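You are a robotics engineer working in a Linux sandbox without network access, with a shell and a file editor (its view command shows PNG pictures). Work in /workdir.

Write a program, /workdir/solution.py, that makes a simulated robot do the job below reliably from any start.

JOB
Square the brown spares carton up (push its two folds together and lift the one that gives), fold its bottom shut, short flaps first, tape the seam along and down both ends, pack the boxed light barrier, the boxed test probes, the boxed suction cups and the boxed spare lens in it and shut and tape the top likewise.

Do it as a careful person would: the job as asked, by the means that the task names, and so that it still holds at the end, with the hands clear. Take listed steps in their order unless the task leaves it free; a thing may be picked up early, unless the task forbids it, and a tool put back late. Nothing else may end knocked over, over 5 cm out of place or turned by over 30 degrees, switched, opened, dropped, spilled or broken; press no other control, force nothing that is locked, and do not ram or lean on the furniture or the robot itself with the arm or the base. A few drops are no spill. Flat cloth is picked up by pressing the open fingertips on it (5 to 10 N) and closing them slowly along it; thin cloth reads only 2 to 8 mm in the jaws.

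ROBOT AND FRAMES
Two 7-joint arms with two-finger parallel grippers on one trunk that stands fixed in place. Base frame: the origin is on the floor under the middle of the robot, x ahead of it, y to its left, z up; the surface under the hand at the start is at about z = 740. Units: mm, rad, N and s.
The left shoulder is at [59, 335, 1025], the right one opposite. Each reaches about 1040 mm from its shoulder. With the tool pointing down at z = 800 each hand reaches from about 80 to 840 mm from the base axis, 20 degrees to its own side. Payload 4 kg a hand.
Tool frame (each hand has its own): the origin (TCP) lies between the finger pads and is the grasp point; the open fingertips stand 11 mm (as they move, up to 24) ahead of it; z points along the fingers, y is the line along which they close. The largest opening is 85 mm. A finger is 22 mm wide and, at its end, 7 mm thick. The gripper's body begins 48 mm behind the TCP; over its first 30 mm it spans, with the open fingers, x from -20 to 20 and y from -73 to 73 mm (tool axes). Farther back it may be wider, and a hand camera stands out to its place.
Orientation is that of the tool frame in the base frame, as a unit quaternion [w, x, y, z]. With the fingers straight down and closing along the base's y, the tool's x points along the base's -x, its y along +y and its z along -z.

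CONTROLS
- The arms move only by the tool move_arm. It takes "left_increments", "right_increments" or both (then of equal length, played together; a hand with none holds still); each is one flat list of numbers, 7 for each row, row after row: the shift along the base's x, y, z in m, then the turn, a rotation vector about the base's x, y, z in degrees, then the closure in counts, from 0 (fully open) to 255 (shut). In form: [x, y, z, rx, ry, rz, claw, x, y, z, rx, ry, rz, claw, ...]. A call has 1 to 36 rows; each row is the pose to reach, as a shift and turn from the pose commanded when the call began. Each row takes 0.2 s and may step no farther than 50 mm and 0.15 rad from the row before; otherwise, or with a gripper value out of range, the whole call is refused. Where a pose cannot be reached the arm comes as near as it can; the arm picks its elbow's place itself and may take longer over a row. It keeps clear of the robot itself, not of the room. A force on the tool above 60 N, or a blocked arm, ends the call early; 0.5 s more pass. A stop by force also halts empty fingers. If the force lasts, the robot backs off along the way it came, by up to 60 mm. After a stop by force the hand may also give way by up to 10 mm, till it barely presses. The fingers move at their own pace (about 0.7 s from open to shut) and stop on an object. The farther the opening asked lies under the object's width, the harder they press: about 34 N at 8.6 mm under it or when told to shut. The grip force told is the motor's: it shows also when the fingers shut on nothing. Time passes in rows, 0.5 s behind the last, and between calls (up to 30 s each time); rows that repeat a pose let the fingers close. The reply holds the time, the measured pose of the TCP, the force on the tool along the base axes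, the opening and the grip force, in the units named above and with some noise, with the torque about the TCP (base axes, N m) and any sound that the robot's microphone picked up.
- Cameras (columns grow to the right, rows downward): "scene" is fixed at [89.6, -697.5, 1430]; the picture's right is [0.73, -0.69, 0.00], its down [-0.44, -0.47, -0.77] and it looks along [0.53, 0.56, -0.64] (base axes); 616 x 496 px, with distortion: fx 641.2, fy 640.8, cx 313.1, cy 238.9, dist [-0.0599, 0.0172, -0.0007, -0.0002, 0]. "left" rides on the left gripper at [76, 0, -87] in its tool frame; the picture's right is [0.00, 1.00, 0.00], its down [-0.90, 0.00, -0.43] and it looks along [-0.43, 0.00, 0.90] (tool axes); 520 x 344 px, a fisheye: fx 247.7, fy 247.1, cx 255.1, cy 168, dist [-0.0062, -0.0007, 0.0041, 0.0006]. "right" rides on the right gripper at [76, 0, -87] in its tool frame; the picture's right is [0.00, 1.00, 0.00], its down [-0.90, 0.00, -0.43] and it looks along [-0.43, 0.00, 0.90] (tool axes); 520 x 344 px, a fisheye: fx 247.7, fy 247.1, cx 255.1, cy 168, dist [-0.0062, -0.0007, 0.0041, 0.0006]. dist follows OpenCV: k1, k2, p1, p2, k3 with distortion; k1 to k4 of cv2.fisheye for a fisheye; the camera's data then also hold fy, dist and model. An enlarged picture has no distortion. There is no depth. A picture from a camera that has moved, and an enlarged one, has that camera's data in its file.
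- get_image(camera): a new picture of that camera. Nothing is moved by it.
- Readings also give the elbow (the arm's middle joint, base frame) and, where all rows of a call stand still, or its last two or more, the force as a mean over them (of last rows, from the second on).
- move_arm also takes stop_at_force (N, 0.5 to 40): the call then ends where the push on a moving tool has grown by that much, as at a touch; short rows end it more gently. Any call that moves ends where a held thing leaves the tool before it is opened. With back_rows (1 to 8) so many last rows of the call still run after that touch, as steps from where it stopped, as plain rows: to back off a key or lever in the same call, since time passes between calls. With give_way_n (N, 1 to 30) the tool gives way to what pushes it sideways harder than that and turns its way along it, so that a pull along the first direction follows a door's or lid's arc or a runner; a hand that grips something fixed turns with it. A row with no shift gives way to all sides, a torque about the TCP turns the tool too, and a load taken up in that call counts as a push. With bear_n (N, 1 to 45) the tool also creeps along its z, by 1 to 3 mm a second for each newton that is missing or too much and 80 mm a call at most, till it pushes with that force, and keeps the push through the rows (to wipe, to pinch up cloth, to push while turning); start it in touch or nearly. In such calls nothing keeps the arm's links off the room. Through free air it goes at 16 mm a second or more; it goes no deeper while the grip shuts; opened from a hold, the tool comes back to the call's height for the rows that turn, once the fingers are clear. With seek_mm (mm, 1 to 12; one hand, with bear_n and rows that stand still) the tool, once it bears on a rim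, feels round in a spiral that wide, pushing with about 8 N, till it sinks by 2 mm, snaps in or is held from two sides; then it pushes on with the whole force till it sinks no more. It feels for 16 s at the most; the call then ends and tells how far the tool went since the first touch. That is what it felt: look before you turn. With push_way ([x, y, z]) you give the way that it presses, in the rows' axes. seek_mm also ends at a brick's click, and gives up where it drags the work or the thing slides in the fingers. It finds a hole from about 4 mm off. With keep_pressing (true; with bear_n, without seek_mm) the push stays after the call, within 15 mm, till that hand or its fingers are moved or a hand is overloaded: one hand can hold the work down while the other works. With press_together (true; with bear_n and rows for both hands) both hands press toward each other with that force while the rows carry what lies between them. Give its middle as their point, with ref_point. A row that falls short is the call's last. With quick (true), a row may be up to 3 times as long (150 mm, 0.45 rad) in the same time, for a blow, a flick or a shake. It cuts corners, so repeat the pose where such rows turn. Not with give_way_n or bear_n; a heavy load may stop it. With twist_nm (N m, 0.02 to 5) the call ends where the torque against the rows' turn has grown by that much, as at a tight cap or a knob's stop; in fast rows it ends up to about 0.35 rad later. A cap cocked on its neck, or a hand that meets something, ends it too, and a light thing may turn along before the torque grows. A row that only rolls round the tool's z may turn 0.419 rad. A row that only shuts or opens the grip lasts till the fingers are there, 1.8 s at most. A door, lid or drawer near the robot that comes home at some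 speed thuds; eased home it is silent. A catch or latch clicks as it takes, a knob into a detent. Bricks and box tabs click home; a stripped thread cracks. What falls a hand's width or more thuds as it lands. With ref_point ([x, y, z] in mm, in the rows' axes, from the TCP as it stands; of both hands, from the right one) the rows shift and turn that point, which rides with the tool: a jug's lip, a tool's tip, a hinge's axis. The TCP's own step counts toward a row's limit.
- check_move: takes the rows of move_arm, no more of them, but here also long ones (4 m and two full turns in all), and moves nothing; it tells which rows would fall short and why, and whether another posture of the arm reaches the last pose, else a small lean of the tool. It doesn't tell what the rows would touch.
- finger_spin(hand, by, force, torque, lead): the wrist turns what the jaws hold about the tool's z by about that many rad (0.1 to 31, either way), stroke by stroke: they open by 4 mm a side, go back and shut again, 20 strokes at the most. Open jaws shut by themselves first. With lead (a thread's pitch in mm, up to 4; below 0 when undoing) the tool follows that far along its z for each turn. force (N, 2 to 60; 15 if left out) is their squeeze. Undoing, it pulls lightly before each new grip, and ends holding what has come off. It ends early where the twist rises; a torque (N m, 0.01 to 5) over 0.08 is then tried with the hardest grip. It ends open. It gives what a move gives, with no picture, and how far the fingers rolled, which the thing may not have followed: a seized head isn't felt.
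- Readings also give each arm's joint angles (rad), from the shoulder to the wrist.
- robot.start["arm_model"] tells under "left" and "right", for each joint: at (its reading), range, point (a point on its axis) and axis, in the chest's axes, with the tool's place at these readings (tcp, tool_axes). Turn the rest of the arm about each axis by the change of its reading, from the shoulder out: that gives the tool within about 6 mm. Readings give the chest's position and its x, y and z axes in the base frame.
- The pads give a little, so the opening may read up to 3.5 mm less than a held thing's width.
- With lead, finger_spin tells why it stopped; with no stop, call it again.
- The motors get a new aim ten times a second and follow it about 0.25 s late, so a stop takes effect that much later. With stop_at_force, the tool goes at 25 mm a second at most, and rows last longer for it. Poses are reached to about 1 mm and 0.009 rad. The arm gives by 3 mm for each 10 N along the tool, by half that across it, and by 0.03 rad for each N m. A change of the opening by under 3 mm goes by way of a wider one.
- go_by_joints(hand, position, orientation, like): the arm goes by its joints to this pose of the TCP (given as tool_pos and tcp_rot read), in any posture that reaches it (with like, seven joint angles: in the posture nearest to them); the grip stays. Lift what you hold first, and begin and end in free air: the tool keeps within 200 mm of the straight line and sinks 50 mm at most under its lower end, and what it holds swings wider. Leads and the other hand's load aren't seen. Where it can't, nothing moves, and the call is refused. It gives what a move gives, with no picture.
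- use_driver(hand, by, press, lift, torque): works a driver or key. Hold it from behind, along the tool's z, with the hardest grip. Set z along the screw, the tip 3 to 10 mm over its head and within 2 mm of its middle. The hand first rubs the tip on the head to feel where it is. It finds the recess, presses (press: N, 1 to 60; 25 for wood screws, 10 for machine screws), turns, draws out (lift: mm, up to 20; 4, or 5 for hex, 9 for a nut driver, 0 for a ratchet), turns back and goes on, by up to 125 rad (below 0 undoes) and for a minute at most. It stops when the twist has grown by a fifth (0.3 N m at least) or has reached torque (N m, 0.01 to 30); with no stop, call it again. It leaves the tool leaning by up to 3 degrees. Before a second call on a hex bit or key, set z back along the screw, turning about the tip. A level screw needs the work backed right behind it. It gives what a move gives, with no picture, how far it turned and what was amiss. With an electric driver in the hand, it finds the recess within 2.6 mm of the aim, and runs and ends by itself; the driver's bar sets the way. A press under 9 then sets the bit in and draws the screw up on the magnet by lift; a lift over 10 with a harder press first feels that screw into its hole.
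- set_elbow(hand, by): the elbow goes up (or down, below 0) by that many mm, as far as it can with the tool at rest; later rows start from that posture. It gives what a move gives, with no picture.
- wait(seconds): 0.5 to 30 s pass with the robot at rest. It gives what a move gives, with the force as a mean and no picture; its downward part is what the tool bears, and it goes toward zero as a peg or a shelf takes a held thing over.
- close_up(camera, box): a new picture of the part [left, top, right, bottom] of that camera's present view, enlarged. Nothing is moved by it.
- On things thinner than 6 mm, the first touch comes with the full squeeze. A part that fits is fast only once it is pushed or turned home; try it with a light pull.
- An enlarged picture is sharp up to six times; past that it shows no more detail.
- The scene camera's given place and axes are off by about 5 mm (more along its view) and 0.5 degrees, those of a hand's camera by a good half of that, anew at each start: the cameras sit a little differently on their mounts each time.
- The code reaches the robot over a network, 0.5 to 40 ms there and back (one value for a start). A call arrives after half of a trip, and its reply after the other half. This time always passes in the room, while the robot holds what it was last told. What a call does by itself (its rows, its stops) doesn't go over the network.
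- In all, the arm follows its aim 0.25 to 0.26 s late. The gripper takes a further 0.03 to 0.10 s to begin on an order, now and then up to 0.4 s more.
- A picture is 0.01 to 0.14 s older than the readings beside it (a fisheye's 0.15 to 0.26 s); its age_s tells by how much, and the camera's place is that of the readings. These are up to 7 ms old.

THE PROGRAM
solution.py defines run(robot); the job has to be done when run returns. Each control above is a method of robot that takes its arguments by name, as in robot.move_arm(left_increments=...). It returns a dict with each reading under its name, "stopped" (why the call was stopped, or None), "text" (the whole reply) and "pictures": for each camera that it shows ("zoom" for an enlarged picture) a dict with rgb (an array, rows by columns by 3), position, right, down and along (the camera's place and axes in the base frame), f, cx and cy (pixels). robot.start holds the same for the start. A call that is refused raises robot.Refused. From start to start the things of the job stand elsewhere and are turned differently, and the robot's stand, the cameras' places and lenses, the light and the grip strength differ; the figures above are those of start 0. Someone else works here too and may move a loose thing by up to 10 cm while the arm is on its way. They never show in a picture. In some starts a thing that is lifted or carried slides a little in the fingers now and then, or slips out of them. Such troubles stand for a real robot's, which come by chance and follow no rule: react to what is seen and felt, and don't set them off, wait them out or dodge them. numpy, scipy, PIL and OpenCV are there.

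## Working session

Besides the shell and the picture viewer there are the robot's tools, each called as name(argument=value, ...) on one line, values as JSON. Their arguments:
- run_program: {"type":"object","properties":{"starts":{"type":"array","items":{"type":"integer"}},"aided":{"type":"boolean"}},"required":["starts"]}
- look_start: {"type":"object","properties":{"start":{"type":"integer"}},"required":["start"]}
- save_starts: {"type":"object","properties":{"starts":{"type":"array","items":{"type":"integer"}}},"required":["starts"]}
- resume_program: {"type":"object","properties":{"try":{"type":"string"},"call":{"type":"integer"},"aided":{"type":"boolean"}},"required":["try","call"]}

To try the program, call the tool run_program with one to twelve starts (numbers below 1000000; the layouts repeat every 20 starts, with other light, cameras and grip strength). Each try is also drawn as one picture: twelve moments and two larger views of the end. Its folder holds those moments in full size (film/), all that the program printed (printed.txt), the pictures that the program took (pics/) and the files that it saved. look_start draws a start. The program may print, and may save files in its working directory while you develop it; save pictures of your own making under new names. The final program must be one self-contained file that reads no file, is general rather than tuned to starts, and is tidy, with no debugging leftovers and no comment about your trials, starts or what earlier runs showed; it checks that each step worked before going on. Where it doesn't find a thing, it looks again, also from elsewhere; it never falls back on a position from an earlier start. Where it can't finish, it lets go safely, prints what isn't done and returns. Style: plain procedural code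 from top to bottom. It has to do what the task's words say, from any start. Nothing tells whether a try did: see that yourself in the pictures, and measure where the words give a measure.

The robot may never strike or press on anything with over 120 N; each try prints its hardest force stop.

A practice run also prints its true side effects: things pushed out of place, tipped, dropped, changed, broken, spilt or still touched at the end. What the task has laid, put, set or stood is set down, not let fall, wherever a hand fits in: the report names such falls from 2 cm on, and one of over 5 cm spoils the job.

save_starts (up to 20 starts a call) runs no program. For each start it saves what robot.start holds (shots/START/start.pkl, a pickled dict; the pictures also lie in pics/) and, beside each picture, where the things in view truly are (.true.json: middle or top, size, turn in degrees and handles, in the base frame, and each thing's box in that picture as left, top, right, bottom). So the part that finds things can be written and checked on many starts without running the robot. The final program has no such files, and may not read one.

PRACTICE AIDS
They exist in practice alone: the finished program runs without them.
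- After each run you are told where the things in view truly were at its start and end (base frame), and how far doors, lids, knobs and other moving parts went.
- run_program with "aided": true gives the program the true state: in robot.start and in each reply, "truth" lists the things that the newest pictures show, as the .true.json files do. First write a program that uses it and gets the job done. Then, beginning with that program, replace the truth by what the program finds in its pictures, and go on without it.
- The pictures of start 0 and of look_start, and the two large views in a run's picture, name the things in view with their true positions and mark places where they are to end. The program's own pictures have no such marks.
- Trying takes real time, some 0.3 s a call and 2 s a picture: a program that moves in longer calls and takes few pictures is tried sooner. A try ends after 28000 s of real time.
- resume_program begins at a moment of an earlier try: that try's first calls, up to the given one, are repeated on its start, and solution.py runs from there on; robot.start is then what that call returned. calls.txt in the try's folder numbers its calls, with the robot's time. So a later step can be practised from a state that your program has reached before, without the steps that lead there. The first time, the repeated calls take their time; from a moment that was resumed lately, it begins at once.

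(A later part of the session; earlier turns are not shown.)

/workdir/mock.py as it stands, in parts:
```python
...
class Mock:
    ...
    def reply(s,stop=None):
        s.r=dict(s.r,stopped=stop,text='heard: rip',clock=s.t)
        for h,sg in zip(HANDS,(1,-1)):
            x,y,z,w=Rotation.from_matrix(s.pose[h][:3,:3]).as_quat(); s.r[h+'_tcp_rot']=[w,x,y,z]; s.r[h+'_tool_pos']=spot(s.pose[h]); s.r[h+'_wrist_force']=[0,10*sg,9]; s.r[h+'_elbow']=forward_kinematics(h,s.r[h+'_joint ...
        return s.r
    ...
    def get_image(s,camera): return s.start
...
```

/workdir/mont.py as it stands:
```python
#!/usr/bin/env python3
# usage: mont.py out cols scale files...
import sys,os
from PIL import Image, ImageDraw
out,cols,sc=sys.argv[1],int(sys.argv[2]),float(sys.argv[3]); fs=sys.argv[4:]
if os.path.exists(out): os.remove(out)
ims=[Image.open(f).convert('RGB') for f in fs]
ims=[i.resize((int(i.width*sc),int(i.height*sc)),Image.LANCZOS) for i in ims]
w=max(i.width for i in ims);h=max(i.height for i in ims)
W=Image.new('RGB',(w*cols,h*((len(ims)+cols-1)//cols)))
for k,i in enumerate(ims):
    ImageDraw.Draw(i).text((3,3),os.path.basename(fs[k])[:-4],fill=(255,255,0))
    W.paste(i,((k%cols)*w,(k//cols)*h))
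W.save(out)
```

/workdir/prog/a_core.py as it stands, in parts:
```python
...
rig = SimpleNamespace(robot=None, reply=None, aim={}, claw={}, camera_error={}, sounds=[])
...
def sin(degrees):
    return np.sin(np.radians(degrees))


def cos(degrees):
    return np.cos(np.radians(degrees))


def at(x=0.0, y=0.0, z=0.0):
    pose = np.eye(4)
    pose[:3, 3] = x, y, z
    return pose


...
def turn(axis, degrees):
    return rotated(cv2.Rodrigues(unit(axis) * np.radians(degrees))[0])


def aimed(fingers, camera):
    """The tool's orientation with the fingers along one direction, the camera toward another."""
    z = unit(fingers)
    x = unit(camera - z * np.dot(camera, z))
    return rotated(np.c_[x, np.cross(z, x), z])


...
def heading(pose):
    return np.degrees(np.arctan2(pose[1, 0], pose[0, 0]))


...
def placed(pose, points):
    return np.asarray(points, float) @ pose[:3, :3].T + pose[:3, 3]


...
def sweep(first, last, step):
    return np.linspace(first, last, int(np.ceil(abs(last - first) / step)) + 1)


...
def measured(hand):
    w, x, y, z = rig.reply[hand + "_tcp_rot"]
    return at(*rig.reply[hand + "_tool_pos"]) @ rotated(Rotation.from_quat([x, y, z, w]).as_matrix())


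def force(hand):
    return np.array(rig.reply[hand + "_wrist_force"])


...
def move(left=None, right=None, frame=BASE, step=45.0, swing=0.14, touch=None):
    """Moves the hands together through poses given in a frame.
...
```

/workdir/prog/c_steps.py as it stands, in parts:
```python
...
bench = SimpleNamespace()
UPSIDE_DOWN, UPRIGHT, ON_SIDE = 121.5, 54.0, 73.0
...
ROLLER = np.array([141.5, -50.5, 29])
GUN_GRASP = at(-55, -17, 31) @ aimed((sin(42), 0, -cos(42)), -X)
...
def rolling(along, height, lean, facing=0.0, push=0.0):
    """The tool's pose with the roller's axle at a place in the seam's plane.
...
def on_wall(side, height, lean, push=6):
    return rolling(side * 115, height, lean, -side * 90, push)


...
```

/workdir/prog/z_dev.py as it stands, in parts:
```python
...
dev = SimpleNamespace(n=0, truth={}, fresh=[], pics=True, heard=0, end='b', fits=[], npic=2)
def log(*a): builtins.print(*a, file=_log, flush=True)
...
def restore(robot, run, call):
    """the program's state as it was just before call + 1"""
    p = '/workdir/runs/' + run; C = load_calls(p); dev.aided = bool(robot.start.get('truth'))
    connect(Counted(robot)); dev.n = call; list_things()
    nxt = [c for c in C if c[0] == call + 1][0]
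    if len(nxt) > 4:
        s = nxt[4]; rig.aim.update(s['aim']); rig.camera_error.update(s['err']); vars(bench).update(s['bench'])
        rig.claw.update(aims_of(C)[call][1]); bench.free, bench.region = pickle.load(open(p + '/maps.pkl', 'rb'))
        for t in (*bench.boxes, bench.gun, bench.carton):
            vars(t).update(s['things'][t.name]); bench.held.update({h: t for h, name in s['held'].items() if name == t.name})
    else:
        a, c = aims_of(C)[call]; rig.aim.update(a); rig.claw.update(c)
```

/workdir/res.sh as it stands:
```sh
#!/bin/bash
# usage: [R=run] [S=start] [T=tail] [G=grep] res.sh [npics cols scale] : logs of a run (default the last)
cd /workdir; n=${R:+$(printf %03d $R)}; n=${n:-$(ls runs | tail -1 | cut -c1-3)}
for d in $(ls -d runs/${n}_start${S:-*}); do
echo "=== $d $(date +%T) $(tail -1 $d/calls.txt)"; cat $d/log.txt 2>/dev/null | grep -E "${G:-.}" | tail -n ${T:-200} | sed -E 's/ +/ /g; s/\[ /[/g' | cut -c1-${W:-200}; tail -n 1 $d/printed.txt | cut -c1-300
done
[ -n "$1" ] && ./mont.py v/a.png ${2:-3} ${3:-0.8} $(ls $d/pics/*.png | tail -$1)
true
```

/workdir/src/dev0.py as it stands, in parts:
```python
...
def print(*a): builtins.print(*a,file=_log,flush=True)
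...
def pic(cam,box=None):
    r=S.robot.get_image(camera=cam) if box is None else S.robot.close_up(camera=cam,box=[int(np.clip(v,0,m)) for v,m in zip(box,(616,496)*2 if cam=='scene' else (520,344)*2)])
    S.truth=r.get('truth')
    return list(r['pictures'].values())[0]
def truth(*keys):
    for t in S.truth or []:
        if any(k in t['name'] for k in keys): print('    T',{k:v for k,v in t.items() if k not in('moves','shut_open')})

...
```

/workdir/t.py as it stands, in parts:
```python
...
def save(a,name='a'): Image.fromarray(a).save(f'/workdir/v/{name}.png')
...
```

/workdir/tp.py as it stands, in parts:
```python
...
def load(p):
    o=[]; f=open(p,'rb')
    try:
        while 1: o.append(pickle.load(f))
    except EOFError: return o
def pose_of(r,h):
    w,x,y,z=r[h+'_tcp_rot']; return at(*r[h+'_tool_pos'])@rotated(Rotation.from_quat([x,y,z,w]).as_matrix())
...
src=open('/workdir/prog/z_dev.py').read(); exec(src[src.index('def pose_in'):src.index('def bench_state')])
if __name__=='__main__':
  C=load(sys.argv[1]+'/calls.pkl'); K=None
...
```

```bash
cd /workdir; ls v | head; mkdir -p v; ls runs/056_start9/pics | tail -3; python3 - <<'EOF'
from PIL import Image
import glob
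a=Image.open(sorted(glob.glob('runs/056_start19/pics/*scene.png'))[-1]); b=Image.open(sorted(glob.glob('runs/056_start41/pics/*scene.png'))[-1]); c=Image.open(sorted(glob.glob('runs/056_start9/pics/*scene.png'))[-1])
o=Image.new('RGB',(1500,500)); o.paste(a.crop((200,300,400,496)).resize((500,490),Image.LANCZOS),(0,0)); o.paste(b.resize((500,403)),(500,0)); o.paste(c.resize((500,403)),(1000,0)); o.save('v/a.png')
EOF
ls -la v/a.png
```

```text
b.png
m0.png
m10.png
240_right.png
262_scene.json
262_scene.png
-rw-r--r-- 1 agent agent 731366 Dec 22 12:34 v/a.png
```

View /workdir/v/a.png

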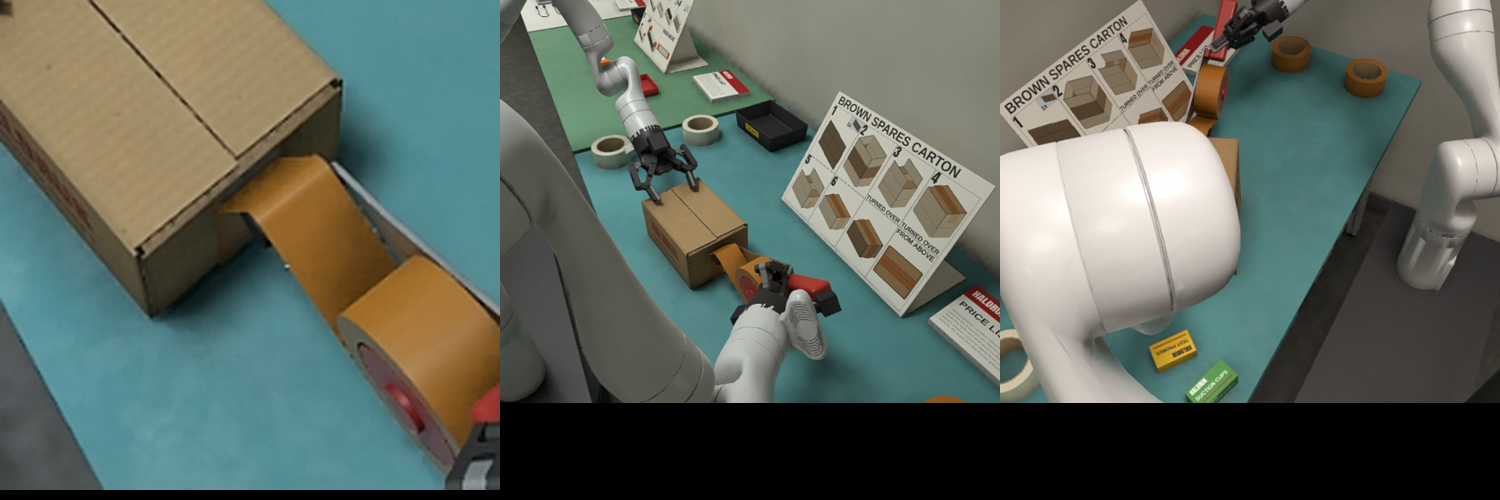

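```bash
cd /workdir; cat > gp.py <<'EOF'
# usage: gp.py rundir... : the gun's true place in the frame in which the program believes it
import sys
exec(open('/workdir/tp.py').read().split("if __name__")[0])
for d in sys.argv[1:]:
    C=load(d+'/calls.pkl'); last=None; print(d)
    for n,k,kw,r,*s in C:
        if 'right_tcp_rot' in r: last=r
        if k=='get_image' and r.get('truth') and s and 'right' in s[0]['held']:
            g=[t for t in r['truth'] if t['name']=='red tape gun']
            if g:
                G=pose_of(last,'right')@np.linalg.inv(GUN_GRASP); g=g[0]
                print(n,'centre in gun frame',placed(np.linalg.inv(G),g['centre']),'yaw',g['yaw'],'tilt',g.get('tilt'),'model tilt %.1f yaw %.1f'%(np.degrees(np.arccos(G[2,2])),heading(G)), {a:b for a,b in g.items() if a not in('name','centre','yaw','tilt','box')} if n<175 and 0 else '')
EOF
python3 gp.py runs/056_start*; grep -A12 "STEP fold the bottom" runs/056_start9/log.txt | cut -c1-200; grep -A12 "STEP fold the bottom" runs/056_start17/log.txt | cut -c1-200
```

```text
runs/056_start17
159 centre in gun frame [ 0.8  0.4 26.7] yaw 15.0 tilt 4 model tilt 0.7 yaw 15.3 
182 centre in gun frame [-0.1 -0.4 31.4] yaw -83.0 tilt 87 model tilt 90.0 yaw -74.7 
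runs/056_start19
160 centre in gun frame [-3.7  0.6 28.1] yaw 10.0 tilt 2 model tilt 0.3 yaw 9.7 
185 centre in gun frame [-4.1 -0.7 30.4] yaw -80.0 tilt 88 model tilt 89.9 yaw -74.1 
359 centre in gun frame [-4.   0.2 28.7] yaw 10.0 tilt 0 model tilt 0.4 yaw 9.3 
377 centre in gun frame [-1.9  0.7 26.1] yaw 94.0 tilt 93 model tilt 90.0 yaw 99.4 
runs/056_start41
155 centre in gun frame [-0.2  0.3 29.4] yaw 11.0 tilt 1 model tilt 0.4 yaw 10.4 
180 centre in gun frame [ 4.   0.1 29.5] yaw -76.0 tilt 90 model tilt 90.0 yaw -75.0 
358 centre in gun frame [-0.  -0.5 30. ] yaw 12.0 tilt 1 model tilt 0.6 yaw 12.5 
375 centre in gun frame [ 2.7  1.3 30.7] yaw 97.0 tilt 91 model tilt 90.1 yaw 98.3 
runs/056_start9
208 centre in gun frame [-0.1  0.  24.9] yaw 9.0 tilt 5 model tilt 0.4 yaw 9.4 
228 centre in gun frame [-0.5  0.7 19.9] yaw 104.0 tilt 95 model tilt 90.1 yaw 113.1 
STEP fold the bottom shut
   fit t376 carton [ 454. -189.] 14.1 [93.5] q0.92 err [ 0.9 -0.1] 0.1 th 87
shorts    t388 #180 [389, -224, 861] -74.0 90 lb=94 lw=88 rb=93 F [-0.5 -1.5  2.2] [ 1.9 -1.2  6.1] w 60 86 
   fit t393 carton [ 467. -206.] 23.0  q0.80 err [8.4 0.3] 7.0 th 88
pinched   t398 #186  F [-0.5  3.4  0.6] [ 0.4 -1.2  4.6] w 5 86 
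52        t401 #188 [396, -235, 861] -69.0 90 bb=50 lb=94 lw=87 rb=92 F [-1.6  1.6 -0.8] [1.6 0.2 1.5] w 4 86 
near      t407 #189  F [ 4.8  2.5 -0.1] [-5.9 -3.2 12.6] w 4 86 
shut      t418 #193  F [-1.8  0.  14.2] [ 0.4 -0.4  9.7] w 56 86 
held      t420 #195 [407, -236, 861] -67.0 90 bb=90 bt=3 fb=90 ft=-3 lb=90 lw=88 rb=90 F [-2.2  0.6 14.3] [-0.1  0.1  0.2] w 56 85 
   fit t422 carton [ 474. -210.] 23.3 [92.4] q0.95 err [0.7 0.5] 0.3 th 88
STEP tape the bottom
   fit t431 tape gun [ 440. -617.] 9.5  q0.98 err [ 1.4 -1.3] -0.5
gun up    t441 #208  F [-1.3  0.6 14.3] [ 0.5  0.5 -3.7] w 56 22 
STEP fold the bottom shut
   fit t275 carton [ 452. -190.] 12.9 [94.4] q0.92 err [ 0.3 -0.8] -0.1 th 86
shorts    t287 #118 [388, -224, 861] -76.0 90 lb=93 lw=88 rb=92 F [-0.3 -1.3  1.5] [ 1.1 -1.6  5.2] w 60 86 
   fit t292 carton [ 456. -213.] 14.3  q0.87 err [-1.8 -4.3] 0.3 th 88
pinched   t297 #124  F [ 3.2 -1.2 -0.5] [-2.  -1.6  4.2] w 4 86 
52        t300 #126 [386, -224, 861] -75.0 90 bb=51 lb=94 lw=88 rb=92 F [1.  0.  0.8] [-2.  -0.4  4.7] w 4 86 
near      t306 #127  F [ 4.2  0.8 -0.2] [-6.4 -1.  12.1] w 4 86 
shut      t316 #131  F [-2.4  0.6 15.2] [ 0.4  0.4 10.9] w 56 86 
held      t319 #133 [392, -225, 861] -75.0 90 bb=90 bt=3 fb=90 ft=-3 lb=90 lw=89 rb=90 F [-3.3  1.8 15.2] [-0.2 -0.9 -0.3] w 56 85 
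   fit t321 carton [ 461. -207.] 15.4 [91.7] q0.93 err [-0.3  0.8] 0.4 th 89
STEP tape the bottom
   fit t332 tape gun [ 390. -517.] 9.8  q0.99 err [ 0.7 -1.2] -0.2
   handy 0 0 5
```

```bash
cd /workdir; cat > pic.py <<'EOF'
# usage: pic.py run:call ... -> prints the files of the pictures taken by these calls
import sys,glob,re
exec(open('/workdir/tp.py').read().split("exec(")[0])
def load(p):
    o=[]; f=open(p,'rb')
    try:
        while 1: o.append(pickle.load(f))
    except EOFError: return o
def pic(run,call):
    d=glob.glob('/workdir/runs/'+run)[0]; C=[c for c in load(d+'/calls.pkl') if c[1] in('get_image','close_up')]; P=[p for p in sorted(glob.glob(d+'/pics/*.png')) if '/000_' not in p]
    P=P[-len(C):]; return P[[c[0] for c in C].index(int(call))]
if __name__=='__main__':
    for a in sys.argv[1:]: print(pic(*a.split(':')))
EOF
ls runs/056_start9/pics/*.png | wc -l; ls runs/056_start9/pics/*.png | head -8; grep -c get_image runs/056_start9/calls.txt; F=$(python3 pic.py 056_start9:208 056_start17:159 056_start19:160 056_start19:359 056_start41:155 056_start41:358); echo $F; ./mont.py v/a.png 3 0.9 $F
```

```text
35
runs/056_start9/pics/000_left.png
runs/056_start9/pics/000_right.png
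runs/056_start9/pics/000_scene.png
runs/056_start9/pics/007_left.png
runs/056_start9/pics/009_right.png
runs/056_start9/pics/014_left.png
runs/056_start9/pics/016_right.png
runs/056_start9/pics/021_right.png
32
/workdir/runs/056_start9/pics/240_right.png /workdir/runs/056_start17/pics/187_right.png /workdir/runs/056_start19/pics/189_right.png /workdir/runs/056_start19/pics/400_right.png /workdir/runs/056_start41/pics/183_right.png /workdir/runs/056_start41/pics/399_right.png
```

View /workdir/v/a.png

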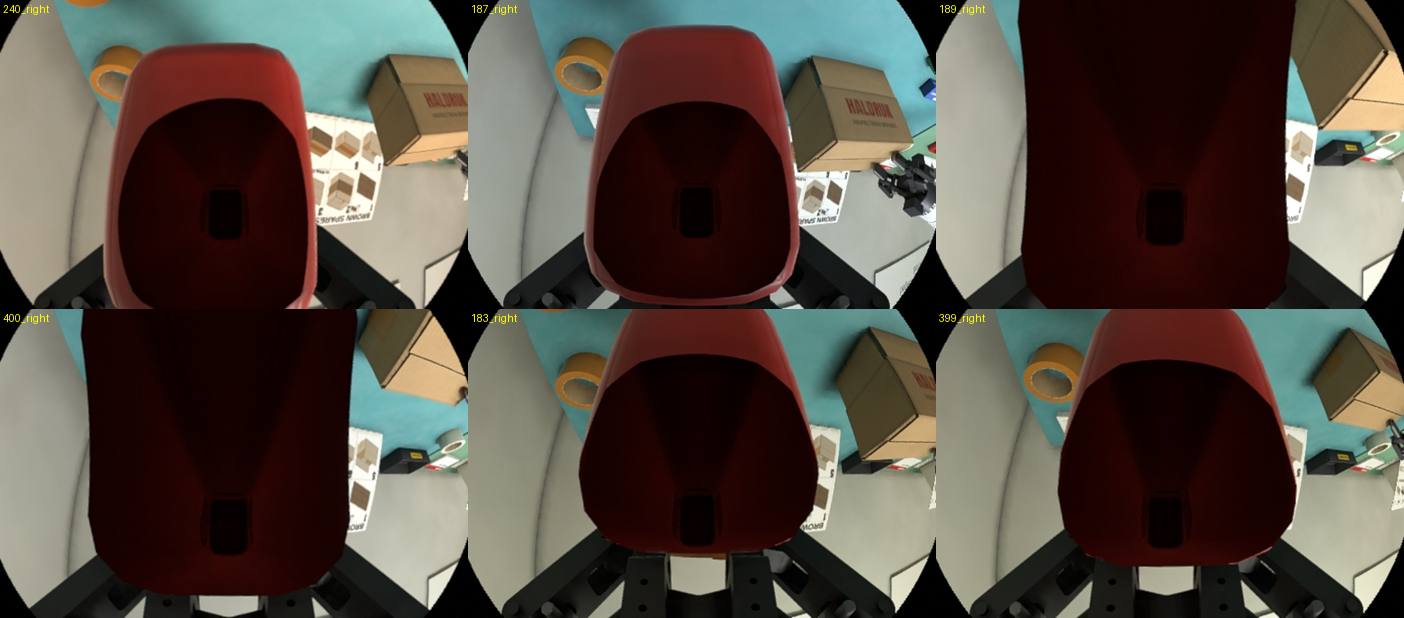

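```bash
cd /workdir; cat > prog/x1.py <<'EOF'

def heard():
    return ''.join(l[6:] for l in rig.reply['text'].splitlines() if l.startswith('heard:'))
def run(robot):
    restore(robot, '056_start19', 361)
    carton = bench.carton.pose @ at(z=UPRIGHT); weight = force('right'); L = rig.aim['left']
    def go(p, **k):
        move(right=p, frame=carton, **k)
        G = np.linalg.inv(carton) @ measured('right') @ np.linalg.inv(GUN_GRASP)
        log(dev.n, 't%.1f' % rig.reply['clock'], placed(G, ROLLER), carton[:3, :3].T @ (force('right') - weight), heard())
    rig.robot.get_image(camera='left')
    for first, last in ((-5, 35),):
        go([rolling(-128, first, 42)]); go([on_wall(-1, first, 42, 7)] * 3, step=5)
        for z in sweep(first, last, 5)[1:]: go(on_wall(-1, z, 42, 7))
        for y in (-140, -170, -200, -230, -260): go(rolling(y, last + 20, 42), step=15)
        go(at(150) @ rolling(-260, 150, 42))
        rig.robot.close_up(camera='scene', box=[230, 320, 380, 440]); rig.robot.get_image(camera='left')
EOF
./mk.sh a_core.py b_vision.py c_steps.py z_dev.py x1.py
```

```text
(no output)
```

resume_program(try="056_start19", call=361, aided=true)

```text
start 19: the program ran to its end; ended at 840 s after 19 calls; force stops 0; side effects: sp carton back top is still touched; sp carton front top is still touched; sp gun is still touched; picture: runs/057_start19/film.png
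truly, at the start (base frame, mm): brown spares carton middle [588.0, -124.0, 742.0], turned 148.0 degrees; boxed light barrier middle [399.0, 197.0, 756.0], turned -107.0 degrees; brown spares carton inside top [612.0, -87.0, 813.0], turned 148.0 degrees; boxed test probes middle [391.0, 84.0, 753.0], turned -133.0 degrees; boxed suction cups middle [490.0, 196.0, 757.0], turned 59.0 degrees; boxed spare lens middle [583.0, 267.0, 760.0], turned 47.0 degrees; brown spares carton front top flap middle [542.0, -197.0, 742.0], turned to 0.0 degrees (shut 90.0, open 0.0); brown spares carton left top flap middle [570.0, -210.0, 748.0], turned to 0.0 degrees (shut 90.0, open 0.0); brown spares carton left wall middle [614.0, -140.0, 748.0], turned to 2.0 degrees (shut 90.0, open 0.0); brown spares carton back top flap middle [424.0, -122.0, 751.0], turned to 0.0 degrees (shut 90.0, open 0.0); brown spares carton back wall middle [470.0, -49.0, 751.0], turned to 178.0 degrees (shut 90.0, open 0.0); brown spares carton right top flap middle [401.0, -102.0, 744.0], turned to -0.0 degrees (shut 90.0, open 0.0); brown spares carton right wall middle [445.0, -33.0, 744.0], turned to 2.0 degrees (shut 90.0, open 0.0); brown spares carton left bottom flap middle [658.0, -71.0, 748.0], turned to 0.0 degrees (shut 90.0, open 0.0); brown spares carton front bottom flap middle [635.0, -51.0, 742.0], turned to 0.0 degrees (shut 90.0, open 0.0); brown spares carton back bottom flap middle [517.0, 24.0, 751.0], turned to 0.0 degrees (shut 90.0, open 0.0)
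truly, at the end (base frame, mm): brown spares carton middle [525.0, -173.0, 792.0], turned -81.0 degrees; boxed suction cups middle [461.0, -232.0, 796.0], turned -80.0 degrees; boxed spare lens middle [444.0, -144.0, 793.0], turned 9.0 degrees; brown spares carton left top flap middle [444.0, -121.0, 839.0], turned to 90.0 degrees (shut 90.0, open 0.0); brown spares carton left wall middle [437.0, -86.0, 792.0], turned to 88.5 degrees (shut 90.0, open 0.0); red tape gun middle [667.0, -550.0, 1017.0], turned 93.0 degrees; brown spares carton back top flap middle [419.0, -194.0, 843.0], turned to 90.3 degrees (shut 90.0, open 0.0); brown spares carton front top flap middle [489.0, -179.0, 843.0], turned to 90.3 degrees (shut 90.0, open 0.0); brown spares carton back wall middle [383.0, -200.0, 792.0], turned to 91.5 degrees (shut 90.0, open 0.0); brown spares carton right top flap middle [464.0, -252.0, 839.0], turned to 90.0 degrees (shut 90.0, open 0.0); brown spares carton right bottom flap middle [464.0, -252.0, 745.0], turned to 89.7 degrees (shut 90.0, open 0.0); brown spares carton right wall middle [470.0, -287.0, 792.0], turned to 88.5 degrees (shut 90.0, open 0.0); brown tape roll middle [680.0, -660.0, 764.0], turned -90.0 degrees; brown tape roll middle [460.0, -660.0, 764.0], turned -90.0 degrees; price list book middle [900.0, -580.0, 748.0], turned -85.0 degrees; leaflet middle [873.0, -197.0, 873.0], turned -92.0 degrees
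truly, parts that move: brown spares carton front top flap turns from 90 (shut) to 0 (open) degrees: 0 at the start, -4.2 to 90.3 on the way, 90.3 at the end; brown spares carton left top flap turns from 90 (shut) to 0 (open) degrees: 0 at the start, 0 to 91.5 on the way, 90 at the end; brown spares carton left wall turns from 90 (shut) to 0 (open) degrees: 2 at the start, 2 to 96.2 on the way, 88.5 at the end; brown spares carton back top flap turns from 90 (shut) to 0 (open) degrees: 0 at the start, -1.1 to 90.3 on the way, 90.3 at the end; brown spares carton back wall turns from 90 (shut) to 0 (open) degrees: 178 at the start, 83.8 to 178 on the way, 91.5 at the end; brown spares carton right top flap turns from 90 (shut) to 0 (open) degrees: -0 at the start, -0.1 to 91.5 on the way, 90 at the end; brown spares carton right wall turns from 90 (shut) to 0 (open) degrees: 2 at the start, 2 to 96.2 on the way, 88.5 at the end; brown spares carton left bottom flap turns from 90 (shut) to 0 (open) degrees: 0 at the start, 0 to 94.7 on the way, 89.7 at the end
```

```bash
cd /workdir; ./res.sh 3 3 0.9
```

```text
=== runs/057_start19 12:50:38 380 839.7 s get_image
363 t825.0 [-0.7 -128.3 -6.1] [0.1 -0.2 -0.3] 
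364 t826.8 [0.9 -116. -6.1] [0.4 -4.9 0.1] rip
365 t827.5 [0.1 -116. -1.2] [-0.5 -5.4 -0.6] snap, rip
366 t828.2 [0.5 -115.9 3.9] [-0.8 -5.1 -0.3] 
367 t829.0 [0.7 -115.7 8.9] [-0.6 -5.9 0. ] 
368 t829.7 [0.7 -115.8 13. ] [-0.3 -5.1 -0.5] rip
369 t830.4 [-0.1 -115.8 18.5] [-0. -4.7 -0.2] 
370 t831.1 [-0.2 -115.4 23.5] [0.2 -4.4 -0.6] 
371 t831.9 [-0.1 -115.7 28.6] [0.3 -5.8 -1.4] 
372 t832.6 [0.6 -115.6 34. ] [-0.1 -5.6 -0.7] rip
373 t833.7 [-0.6 -140.5 54.2] [0.4 0.2 0.7] 
374 t834.6 [0.1 -170.4 54.4] [0.5 -0.2 -1.9] 
375 t835.6 [-0.2 -200.3 53.6] [0.2 0.7 0.1] snap
376 t836.7 [0.5 -230.5 54.5] [-0.2 0. -0.4] 
377 t837.6 [0. -260.1 54.6] [1.2 0.2 -0.2] 
378 t839.7 [148.6 -260.7 150.1] [-0.2 0.2 0. ] 
```

View /workdir/v/a.png

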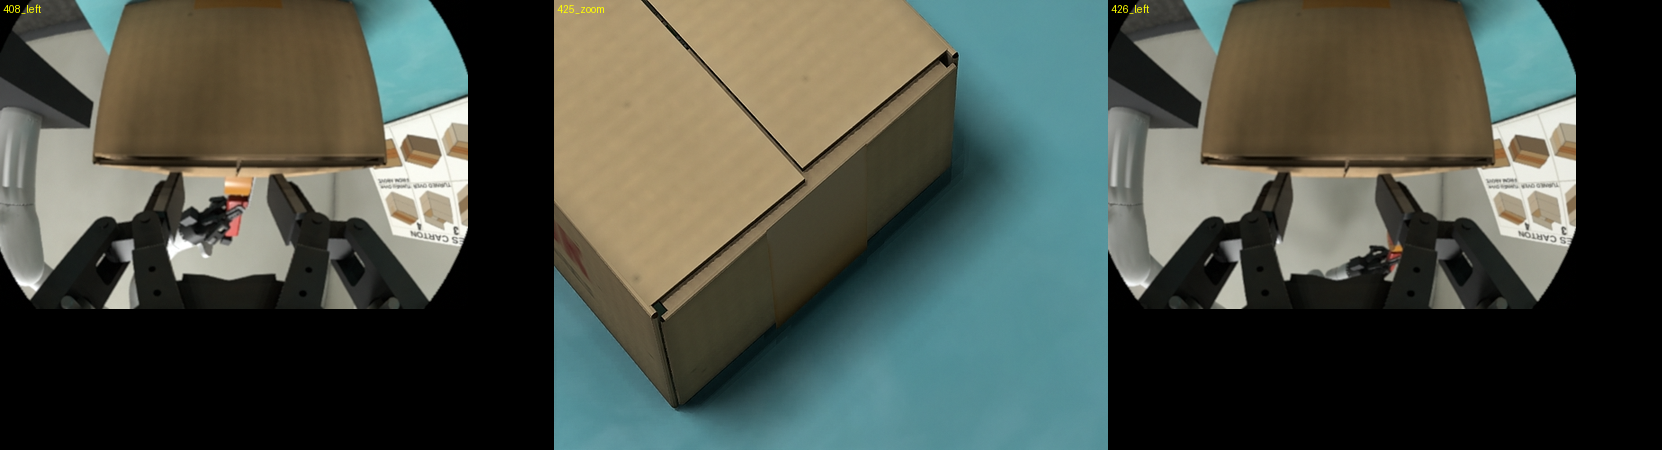

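```bash
cd /workdir; python3 tp.py runs/056_start19 160 186 | cut -c1-150; python3 tp.py runs/056_start17 159 183| cut -c1-150;  python3 tp.py runs/056_start41 155 181| cut -c1-150
```

```text
160 carton [ 460.7 -202.3  861.5] 16.0
161 go_b cmd -189.9 90.0 roller 2 -190.2 90.3 lean 42 F [0.1 0.2 0.3] w21.9 L [-7. 65. 51.] [-1.  1. 15.] 
162 move cmd -134.9 -10.0 roller 2 -135.3 -9.4 lean 42 F [-0.4  0.   0.1] w21.9 L [-7. 65. 51.] [-2.  7. 22.] 
163 move cmd -109.2 -2.3 roller 1 -113.9 -4.5 lean 41 F [ 0.9 -3.9 -0.1] w21.9 L [-7. 64. 50.] [-1.  5. 24.] 
164 move cmd -107.5 -2.3 roller 2 -114.0 -4.9 lean 41 F [-0.2 -4.5 -0.3] w21.9 L [-7. 64. 50.] [-2.  5. 23.] 
165 move cmd -107.5 34.7 roller 2 -112.5 32.0 lean 41 F [-0.1 -3.9 -0.7] w21.9 L [-7. 63. 50.] [ 0.  2. 21.]  rip, rip
166 move cmd -97.9 63.0 roller 1 -97.7 63.4 lean -7 F [ 0.  -0.6 -0.7] w21.9 L [-7. 62. 49.] [-2.  2. 21.]  rip
167 move cmd -74.8 61.6 roller 0 -74.9 61.6 lean -12 F [-0.4 -0.1  0.8] w21.9 L [-7. 62. 49.] [-2.  2. 22.] 
168 move cmd -74.8 57.9 roller 1 -75.3 60.5 lean -12 F [0.4 0.2 6.3] w21.9 L [-7. 62. 49.] [-2.  3. 22.]  rip
169 move cmd 18.0 58.0 roller 0 16.2 60.3 lean -11 F [-0.6 -0.2  8.1] w21.9 L [-7. 61. 49.] [-1.  1. 22.]  rip, rip
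170 set_ cmd 18.0 58.0 roller -0 17.1 60.4 lean -10 F [ 0.9 -0.2  7.1] w21.9 L [-7. 61. 49.] [-1.  1. 22.] 
171 move cmd 18.0 58.0 roller -0 17.3 60.4 lean -10 F [-0.3 -1.   7.6] w21.9 L [149. 131. 112.] [ 0. -0. -0.] 
172 go_b cmd 18.0 58.0 roller -0 17.2 60.4 lean -10 F [-0.5 -0.5  7.6] w21.9 L [149. 130. 113.] [ 1. -1.  0.] 
173 move cmd 84.9 56.5 roller 0 81.3 59.6 lean -31 F [-0.5 -0.8  7.3] w21.9 L [149. 130. 113.] [0. 0. 0.]  rip, rip, rip
174 move cmd 84.9 56.4 roller 0 82.3 59.1 lean -31 F [0.9 0.3 7. ] w21.9 L [ 40. -17.  51.] [ 0.  2. 22.] 
175 set_ cmd 84.9 56.4 roller 1 81.8 59.2 lean -31 F [0.6 0.  7.7] w21.9 L [ 40. -17.  51.] [-0.  2. 22.] 
176 move cmd 82.4 59.3 roller 0 82.4 59.3 lean -31 F [-0.2 -0.7  3.1] w21.9 L [ 40. -17.  52.] [-1.  0. -0.] 
177 move cmd 112.1 33.9 roller -0 112.4 33.4 lean -53 F [0.  0.7 0.6] w21.9 L [ 39. -18.  50.] [-1.  1. 22.]  rip
178 move cmd 112.1 33.9 roller -0 112.3 33.6 lean -53 F [0.1 1.2 0.1] w21.9 L [ 39. -18.  50.] [-0.  1. 22.] 
179 move cmd 108.1 33.9 roller -0 110.8 33.5 lean -52 F [-0.3  2.6  0.7] w21.9 L [ 39. -18.  50.] [-1.  1. 22.] 
180 move cmd 104.6 33.9 roller 0 109.8 32.4 lean -52 F [-0.1  3.6  0.7] w21.9 L [ 39. -18.  50.] [-2.  0. 22.] 
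181 move cmd 101.9 33.9 roller -0 109.3 31.0 lean -52 F [0.2 5.8 0.5] w21.9 L [ 39. -18.  50.] [-1.  1. 21.]  rip
182 move cmd 101.6 -10.8 roller -0 101.5 -10.4 lean -53 F [0.8 0.6 1.2] w21.9 L [ 39. -19.  50.] [ 2. -1. 23.] 
183 move cmd 166.6 136.3 roller -1 165.6 136.8 lean -20 F [ 0.8 -0.3 -0.5] w21.9 L [ 39. -20.  49.] [ 1. -1. 23.]  snap
184 move cmd 166.6 136.3 roller -1 166.3 136.6 lean -20 F [-0.2 -0.3 -0.5] w21.9 L [150. 231. 254.] [ 0.  0. -0.] 
185 carton [ 461.2 -206.5  861.5] 20.0
186 move cmd -185.3 130.0 roller -12 -188.4 127.0 lean 39 F [ 0.1 -0.9  0.9] w21.9 L [166. 224. 254.] [-1. -0.  0.] 
159 carton [ 461.1 -206.5  861.5] 15.0
160 go_b cmd -190.8 90.0 roller 2 -190.9 89.6 lean 42 F [ 0.1  0.4 -0.1] w21.9 L [-8. 67. 51.] [-2.  0. 16.] 
161 move cmd -135.8 -10.0 roller 0 -137.5 -6.9 lean 42 F [0.  0.5 1. ] w21.9 L [-7. 67. 51.] [-1.  4. 23.] 
162 move cmd -110.1 -2.3 roller 1 -117.3 -5.7 lean 41 F [-0.5 -3.9  0.6] w21.9 L [-7. 66. 50.] [-2.  4. 23.] 
163 move cmd -108.9 -2.3 roller 1 -117.0 -6.0 lean 41 F [ 0.  -4.9  1.6] w21.9 L [-7. 66. 50.] [-2.  4. 23.] 
164 move cmd -108.9 34.7 roller 1 -115.4 30.5 lean 41 F [-0.4 -3.6 -0.5] w21.9 L [-7. 66. 50.] [-2.  3. 22.]  rip
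165 move cmd -99.2 63.0 roller 1 -98.7 64.2 lean -7 F [ 0.1 -1.6  4.2] w21.9 L [-7. 65. 49.] [-2.  4. 23.]  rip, rip
166 move cmd -76.1 61.6 roller 1 -77.5 64.9 lean -12 F [ 0.6 -1.2  9.8] w21.9 L [-7. 65. 49.] [-1.  3. 22.]  rip
167 move cmd 16.7 61.7 roller -0 14.6 65.1 lean -10 F [-0.1 -2.4  9.5] w21.9 L [-7. 64. 49.] [-2.  3. 23.]  rip, rip
168 set_ cmd 16.7 61.7 roller -1 16.7 65.1 lean -10 F [-0.4 -0.9  7.2] w21.9 L [-6. 64. 49.] [-1.  3. 22.] 
169 move cmd 16.7 61.7 roller -1 17.1 65.1 lean -10 F [-0.3 -0.1  9.2] w21.9 L [149. 130. 113.] [-0. -1. -0.] 
170 go_b cmd 16.7 61.7 roller -1 17.1 65.1 lean -10 F [-0.3 -1.2  8.2] w21.9 L [150. 130. 114.] [-1.  0. -0.] 
171 move cmd 83.6 60.1 roller -0 80.0 63.4 lean -31 F [ 0.6 -1.5  9.6] w21.9 L [149. 130. 114.] [-0.  0.  0.]  rip, rip
172 move cmd 83.6 60.1 roller -0 81.1 62.5 lean -31 F [ 0.5 -0.9  8.3] w21.9 L [ 40. -18.  51.] [-0.  5. 22.] 
173 set_ cmd 83.6 60.1 roller -0 80.6 62.5 lean -31 F [-0.5 -0.9  7.7] w21.9 L [ 40. -17.  51.] [ 0.  5. 23.] 
174 move cmd 110.8 37.6 roller -1 114.8 35.0 lean -52 F [0.7 4.2 0.4] w21.9 L [ 40. -19.  51.] [-0. -0. 23.]  rip, rip
175 move cmd 110.8 37.6 roller -1 114.6 35.3 lean -52 F [-0.2  4.4  0.4] w21.9 L [ 40. -19.  51.] [-0.  0. 22.] 
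176 move cmd 108.4 37.6 roller -1 114.3 34.0 lean -52 F [-0.5  4.9  0.6] w21.9 L [ 40. -19.  51.] [-1.  1. 21.] 
177 move cmd 106.5 37.6 roller -1 113.6 34.0 lean -52 F [-0.3  5.4 -0.5] w22.4 L [ 40. -19.  51.] [-1.  2. 22.]  rip
178 move cmd 105.1 37.6 roller -1 113.0 33.6 lean -52 F [0.1 5.9 1.1] w22.4 L [ 40. -19.  51.] [-1. -1. 22.] 
179 move cmd 104.7 -7.2 roller -1 105.6 -8.1 lean -53 F [-0.   1.1  0.1] w22.4 L [ 40. -20.  50.] [ 0. -2. 22.] 
180 move cmd 169.7 140.0 roller -2 168.4 141.4 lean -20 F [ 0.5  0.1 -0.3] w22.1 L [ 40. -21.  49.] [ 1. -0. 23.]  snap
181 move cmd 169.7 140.0 roller -1 168.7 141.3 lean -20 F [-0.2 -0.5  0.8] w22.1 L [149. 231. 255.] [0. 0. 1.] 
182 carton [ 461.  -209.9  861.5] 18.0
183 move cmd -187.4 130.0 roller -10 -188.3 125.8 lean 39 F [ 0.5 -0.2  0.5] w22.1 L [162. 226. 254.] [ 0. -0. -0.] 
155 carton [ 461.1 -201.5  861.5] 15.0
156 go_b cmd -191.9 90.0 roller -1 -191.5 90.3 lean 42 F [ 0.2 -0.3 -0.2] w22.1 L [-5. 65. 51.] [-2.  2. 16.] 
157 move cmd -136.9 -10.0 roller -2 -137.3 -9.0 lean 42 F [0.1 0.1 0.2] w22.1 L [-5. 65. 51.] [-0.  4. 22.] 
158 move cmd -111.2 -2.3 roller -1 -117.4 -4.5 lean 41 F [-0.6 -5.3  0.9] w22.1 L [-6. 64. 50.] [-1.  3. 23.] 
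159 move cmd -111.2 34.7 roller -0 -113.1 33.6 lean 42 F [ 1.  -3.1  0.3] w22.1 L [-4. 62. 47.] [-1. -0. 18.] 
160 move cmd -129.9 32.0 roller -1 -129.8 32.7 lean 42 F [-0.   0.6 -1. ] w22.1 L [-5. 64. 49.] [-2.  3. 22.]  rip
161 move cmd -111.8 -2.3 roller -0 -117.3 -5.0 lean 47 F [ 0.6 -4.5  0. ] w22.1 L [-5. 61. 49.] [-2. -0. 21.]  snap
162 move cmd -111.8 34.7 roller -1 -115.7 32.3 lean 47 F [ 0.5 -3.9 -0.8] w22.1 L [-4. 61. 48.] [-1.  2. 22.]  rip
163 move cmd -103.5 62.4 roller -1 -102.6 63.2 lean -1 F [ 0.9 -1.   2. ] w22.1 L [-4. 60. 48.] [-1.  1. 21.]  rip
164 move cmd -78.4 61.6 roller -1 -80.0 63.0 lean -12 F [0.5 0.1 5.8] w22.1 L [-4. 60. 48.] [-1.  1. 21.]  rip
165 move cmd -78.4 60.4 roller -1 -80.0 63.0 lean -12 F [ 0.2 -0.1  8.7] w22.1 L [-4. 60. 48.] [-1.  1. 21.] 
166 move cmd 14.4 60.5 roller -0 14.4 63.3 lean -10 F [ 0.7 -2.   7.8] w22.1 L [-4. 60. 47.] [-2.  3. 22.]  rip, rip
167 set_ cmd 14.4 60.5 roller -1 16.4 63.1 lean -10 F [0.9 0.5 8.6] w22.1 L [-3. 60. 47.] [-2.  3. 23.] 
168 move cmd 14.4 60.5 roller -1 16.2 63.2 lean -10 F [0.  0.4 8.3] w22.1 L [151. 127. 113.] [ 0.  0. -0.] 
169 go_b cmd 14.4 60.5 roller -1 16.0 63.2 lean -10 F [-1.1 -0.6  8.7] w22.1 L [150. 128. 114.] [ 0. -0.  0.] 
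170 move cmd 81.2 58.9 roller -1 76.6 62.9 lean -31 F [ 0.5 -0.2  8.5] w22.1 L [150. 128. 114.] [-0.  0. -1.]  rip, rip
171 move cmd 81.2 58.9 roller -2 77.9 62.3 lean -31 F [-0.5 -0.9  7.8] w22.1 L [ 40. -18.  51.] [-0.  4. 22.] 
172 set_ cmd 81.2 58.9 roller -1 77.7 62.2 lean -31 F [-0.2 -0.4  8.4] w22.1 L [ 40. -18.  51.] [ 0.  5. 22.] 
173 move cmd 108.5 36.4 roller -0 113.4 34.2 lean -52 F [-0.7  2.9  0.4] w22.1 L [ 40. -19.  51.] [-0.  2. 22.]  rip, rip
174 move cmd 108.5 36.4 roller -0 113.3 34.2 lean -52 F [-0.9  2.2  0.4] w22.1 L [ 40. -19.  51.] [ 1.  1. 23.] 
175 move cmd 104.5 36.4 roller -0 112.1 33.0 lean -52 F [ 0.3  3.5 -0.2] w22.1 L [ 40. -19.  51.] [-1.  1. 22.] 
176 move cmd 101.8 36.4 roller -0 111.3 32.7 lean -51 F [-0.1  6.1  1.3] w22.1 L [ 40. -19.  51.] [-1.  2. 23.]  rip
177 move cmd 101.4 -8.4 roller -0 102.9 -8.8 lean -53 F [-0.4  2.   0.5] w22.1 L [ 40. -22.  50.] [ 1. -3. 21.] 
178 move cmd 166.5 138.8 roller -1 166.9 139.5 lean -20 F [ 0.1  0.2 -0.2] w22.1 L [ 40. -22.  49.] [ 0. -2. 21.]  snap
179 move cmd 166.5 138.8 roller -0 167.0 139.0 lean -20 F [ 0.3 -0.5 -0.4] w22.1 L [150. 228. 255.] [-0.  0. -0.] 
180 carton [ 461.6 -205.7  861.5] 19.0
181 move cmd -187.2 130.0 roller -14 -186.6 130.6 lean 40 F [ 0.7  0.2 -0.1] w22.1 L [167. 221. 255.] [-1.  1. -0.] 
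```

```bash
cd /workdir; cat > prog/x1.py <<'EOF'

def heard():
    return ''.join(l[6:] for l in rig.reply['text'].splitlines() if l.startswith('heard:'))
def run(robot):
    global GUN_GRASP
    restore(robot, '056_start9', 209)
    carton = bench.carton.pose @ at(z=UPSIDE_DOWN)
    rig.robot.get_image(camera='left')
    move([at(z=-9) @ np.linalg.inv(carton) @ rig.aim["left"]], [rolling(-150, 0, 42)] * 4, carton)
    weight = force('right'); rig.robot.get_image(camera='left')
    def go(c, p, **k):
        try: move(right=p, frame=c, **k)
        except Failure as e: log('fail', e)
        return heard()
    for gam, twist, F in ((42, 0, 7), (47, 0, 3), (47, 0, 5), (47, -6, 6), (47, -12, 6), (47, 6, 6), (47, 0, 6)):
        GUN_GRASP = at(-55, -17, 31) @ aimed((sin(gam), 0, -cos(gam)), -X)
        c = carton @ at(0, -103) @ turn(Z, twist) @ at(0, 103)
        go(c, rolling(-135, -15, 42)); s = go(c, [on_wall(-1, -15, 42, F - 2)] * 3, step=5)
        for _ in range(5):
            missing = F + (force('right') - weight) @ c[:3, 1]
            if abs(missing) < .6: break
            c = c @ at(0, np.clip(missing * .9, -4, 4)); s += go(c, [on_wall(-1, -15, 42, F - 2)] * 4)
        f0 = c[:3, :3].T @ (force('right') - weight); m0 = np.array(rig.reply['right_moment'])
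        rig.robot.get_image(camera='scene'); g = dev.truth['red tape gun']; k = dev.truth['brown spares carton']
        s += ' |' + go(c, [on_wall(-1, 30, 42, F - 2)] * 3, step=5); f1 = c[:3, :3].T @ (force('right') - weight)
        s += ' |' + go(c, [rolling(-215, 60, 42), rolling(-150, 20, 42)], step=25)
        log(gam, twist, F, f0, f1, s, '; gun', g['yaw'], g['tilt'], 'carton', k['yaw'], 'prog %.1f' % heading(c))
EOF
./mk.sh a_core.py b_vision.py c_steps.py z_dev.py x1.py
```

```text
(no output)
```

resume_program(try="056_start9", call=209, aided=true)

```text
start 9: the program ran to its end; ended at 528 s after 54 calls; force stops 0; side effects: sp carton back bottom is still touched; sp carton front bottom is still touched; sp gun is still touched; picture: runs/058_start9/film.png
truly, at the start (base frame, mm): boxed light barrier middle [602.0, 5.0, 756.0], turned -57.0 degrees; brown spares carton inside top [500.0, -239.0, 813.0], turned -153.0 degrees; boxed test probes middle [471.0, -65.0, 753.0], turned 56.0 degrees; boxed suction cups middle [295.0, -51.0, 757.0], turned -84.0 degrees; boxed spare lens middle [503.0, 29.0, 760.0], turned -64.0 degrees; brown spares carton back top flap middle [435.0, -419.0, 751.0], turned to 0.0 degrees (shut 90.0, open 0.0); cream tape roll middle [330.0, 210.0, 764.0], turned -90.0 degrees; brown spares carton back wall middle [396.0, -342.0, 751.0], turned to 178.0 degrees (shut 90.0, open 0.0); cream tape roll middle [600.0, 200.0, 764.0], turned -90.0 degrees; brown spares carton front top flap middle [560.0, -355.0, 742.0], turned to 0.0 degrees (shut 90.0, open 0.0); red tape gun middle [439.0, -616.0, 769.0], turned 10.0 degrees; brown spares carton left top flap middle [585.0, -338.0, 748.0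], turned to 0.0 degrees (shut 90.0, open 0.0); brown spares carton left wall middle [547.0, -265.0, 748.0], turned to 2.0 degrees (shut 90.0, open 0.0); brown spares carton back bottom flap middle [357.0, -265.0, 751.0], turned to 0.0 degrees (shut 90.0, open 0.0); brown spares carton right bottom flap middle [332.0, -283.0, 744.0], turned to -0.0 degrees (shut 90.0, open 0.0); brown spares carton left bottom flap middle [510.0, -192.0, 748.0], turned to 0.0 degrees (shut 90.0, open 0.0)
truly, at the end (base frame, mm): brown spares carton middle [409.0, -235.0, 861.0], turned -67.0 degrees; boxed test probes middle [380.0, 41.0, 753.0], turned 56.0 degrees; boxed suction cups middle [288.0, 62.0, 757.0], turned -106.0 degrees; brown spares carton left bottom flap middle [449.0, -149.0, 908.0], turned to 90.0 degrees (shut 90.0, open 0.0); brown spares carton left wall middle [436.0, -116.0, 861.0], turned to 88.0 degrees (shut 90.0, open 0.0); red tape gun middle [588.0, -463.0, 952.0], turned 110.0 degrees; brown spares carton front bottom flap middle [442.0, -221.0, 912.0], turned to 90.3 degrees (shut 90.0, open 0.0); brown spares carton back bottom flap middle [510.0, -197.0, 912.0], turned to 90.3 degrees (shut 90.0, open 0.0); brown spares carton back wall middle [543.0, -183.0, 861.0], turned to 92.0 degrees (shut 90.0, open 0.0); brown spares carton left top flap middle [436.0, -116.0, 779.0], turned to 0.0 degrees (shut 90.0, open 0.0); brown spares carton right bottom flap middle [503.0, -270.0, 908.0], turned to 90.0 degrees (shut 90.0, open 0.0); brown spares carton front top flap middle [407.0, -236.0, 775.0], turned to -3.4 degrees (shut 90.0, open 0.0); leaflet middle [769.0, -310.0, 873.0], turned -90.0 degrees; brown tape roll middle [580.0, -810.0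, 764.0], turned -90.0 degrees; cream tape roll middle [600.0, 200.0, 764.0], turned -90.0 degrees; price list book middle [800.0, -730.0, 748.0], turned -85.0 degrees
truly, parts that move: brown spares carton back top flap turns from 90 (shut) to 0 (open) degrees: 0 at the start, -0.2 to 3.7 on the way, 3.7 at the end; brown spares carton back wall turns from 90 (shut) to 0 (open) degrees: 178 at the start, 83 to 178 on the way, 92 at the end; brown spares carton front top flap turns from 90 (shut) to 0 (open) degrees: 0 at the start, -3.4 to 1.5 on the way, -3.4 at the end; brown spares carton left top flap turns from 90 (shut) to 0 (open) degrees: 0 at the start, 0 to 0 on the way, 0 at the end; brown spares carton left wall turns from 90 (shut) to 0 (open) degrees: 2 at the start, 2 to 97 on the way, 88 at the end; brown spares carton back bottom flap turns from 90 (shut) to 0 (open) degrees: 0 at the start, -0.2 to 90.3 on the way, 90.3 at the end; brown spares carton right bottom flap turns from 90 (shut) to 0 (open) degrees: -0 at the start, -0.1 to 93.3 on the way, 90 at the end; brown spares carton left bottom flap turns from 90 (shut) to 0 (open) degrees: 0 at the start, 0 to 94.5 on the way, 90 at the end
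```

```bash
cd /workdir; ./res.sh; python3 gp.py runs/058*; ./mont.py v/a.png 2 1.2 $(ls runs/058*/pics/*left.png | tail -2)
```

```text
=== runs/058_start9 13:02:13 263 528.5 s move_arm
42 0 7 [0. -6.8 -0.4] [0.3 -6. -1.2] | | ; gun 101.0 96 carton -67.0 prog 23.3
47 0 3 [0.9 -3.5 0.7] [-0.3 -3.7 -0.2] | rip | snap ; gun 109.0 92 carton -67.0 prog 23.3
47 0 5 [0.2 -5.4 -0.4] [0.2 -6. -0.6] | rip | snap ; gun 109.0 92 carton -67.0 prog 23.3
47 -6 6 [0.6 -6.2 0.7] [1.4 -6.1 -0.3] | rip | snap ; gun 103.0 92 carton -67.0 prog 17.3
47 -12 6 [0.6 -5.4 -0.1] [0.7 -4.7 0. ] | rip | snap ; gun 97.0 92 carton -67.0 prog 11.3
47 6 6 [-0.3 -5.9 -0.8] [-0.1 -4.5 -0.2] | rip | snap ; gun 115.0 92 carton -67.0 prog 29.3
47 0 6 [0.2 -6.4 1.2] [0.4 -4.7 0.1] | rip | snap ; gun 109.0 92 carton -67.0 prog 23.3
runs/058_start9Traceback (most recent call last):
  File "/workdir/gp.py", line 11, in <module>
    G=pose_of(last,'right')@np.linalg.inv(GUN_GRASP); g=g[0]
      ~~~~~~~^^^^^^^^^^^^^^
  File "<string>", line 11, in pose_of
TypeError: 'NoneType' object is not subscriptable
```

View /workdir/v/a.png

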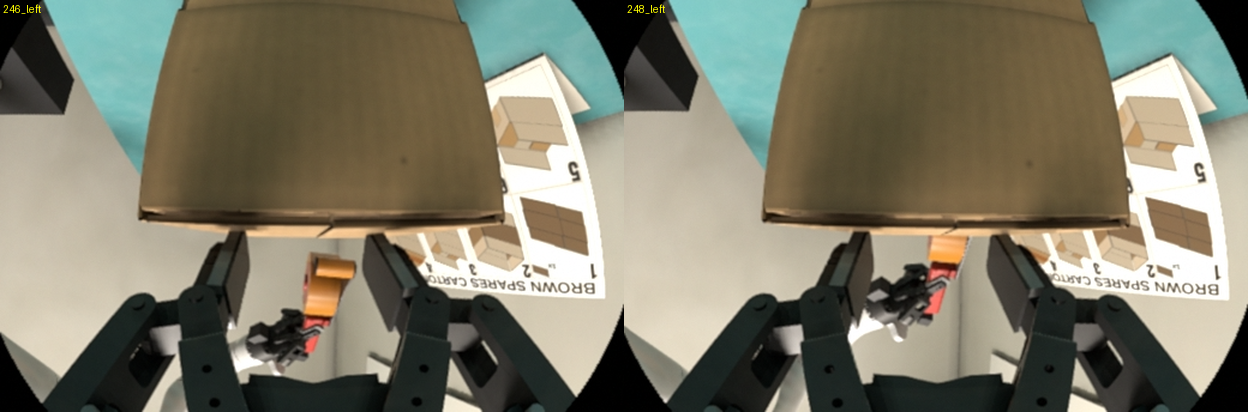

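```bash
cd /workdir; for s in 17 19 41; do python3 - $s <<'EOF'
import sys,subprocess
exec(open('/workdir/pic.py').read().split("if __name__")[0])
s=sys.argv[1]; C=load('runs/056_start%s/calls.pkl'%s)
n0=[c[0] for c in C if c[1]=='get_image' and c[2]['camera']=='scene' and 175<c[0]<190][0]
L=[c[0] for c in C if c[1]=='get_image' and c[0]>n0][:4]
print(*[pic('056_start'+s,n) for n in L[1:]])
EOF
done > /tmp/l.txt; ./mont.py v/a.png 3 0.9 $(cat /tmp/l.txt)
```

```text
(no output)
```

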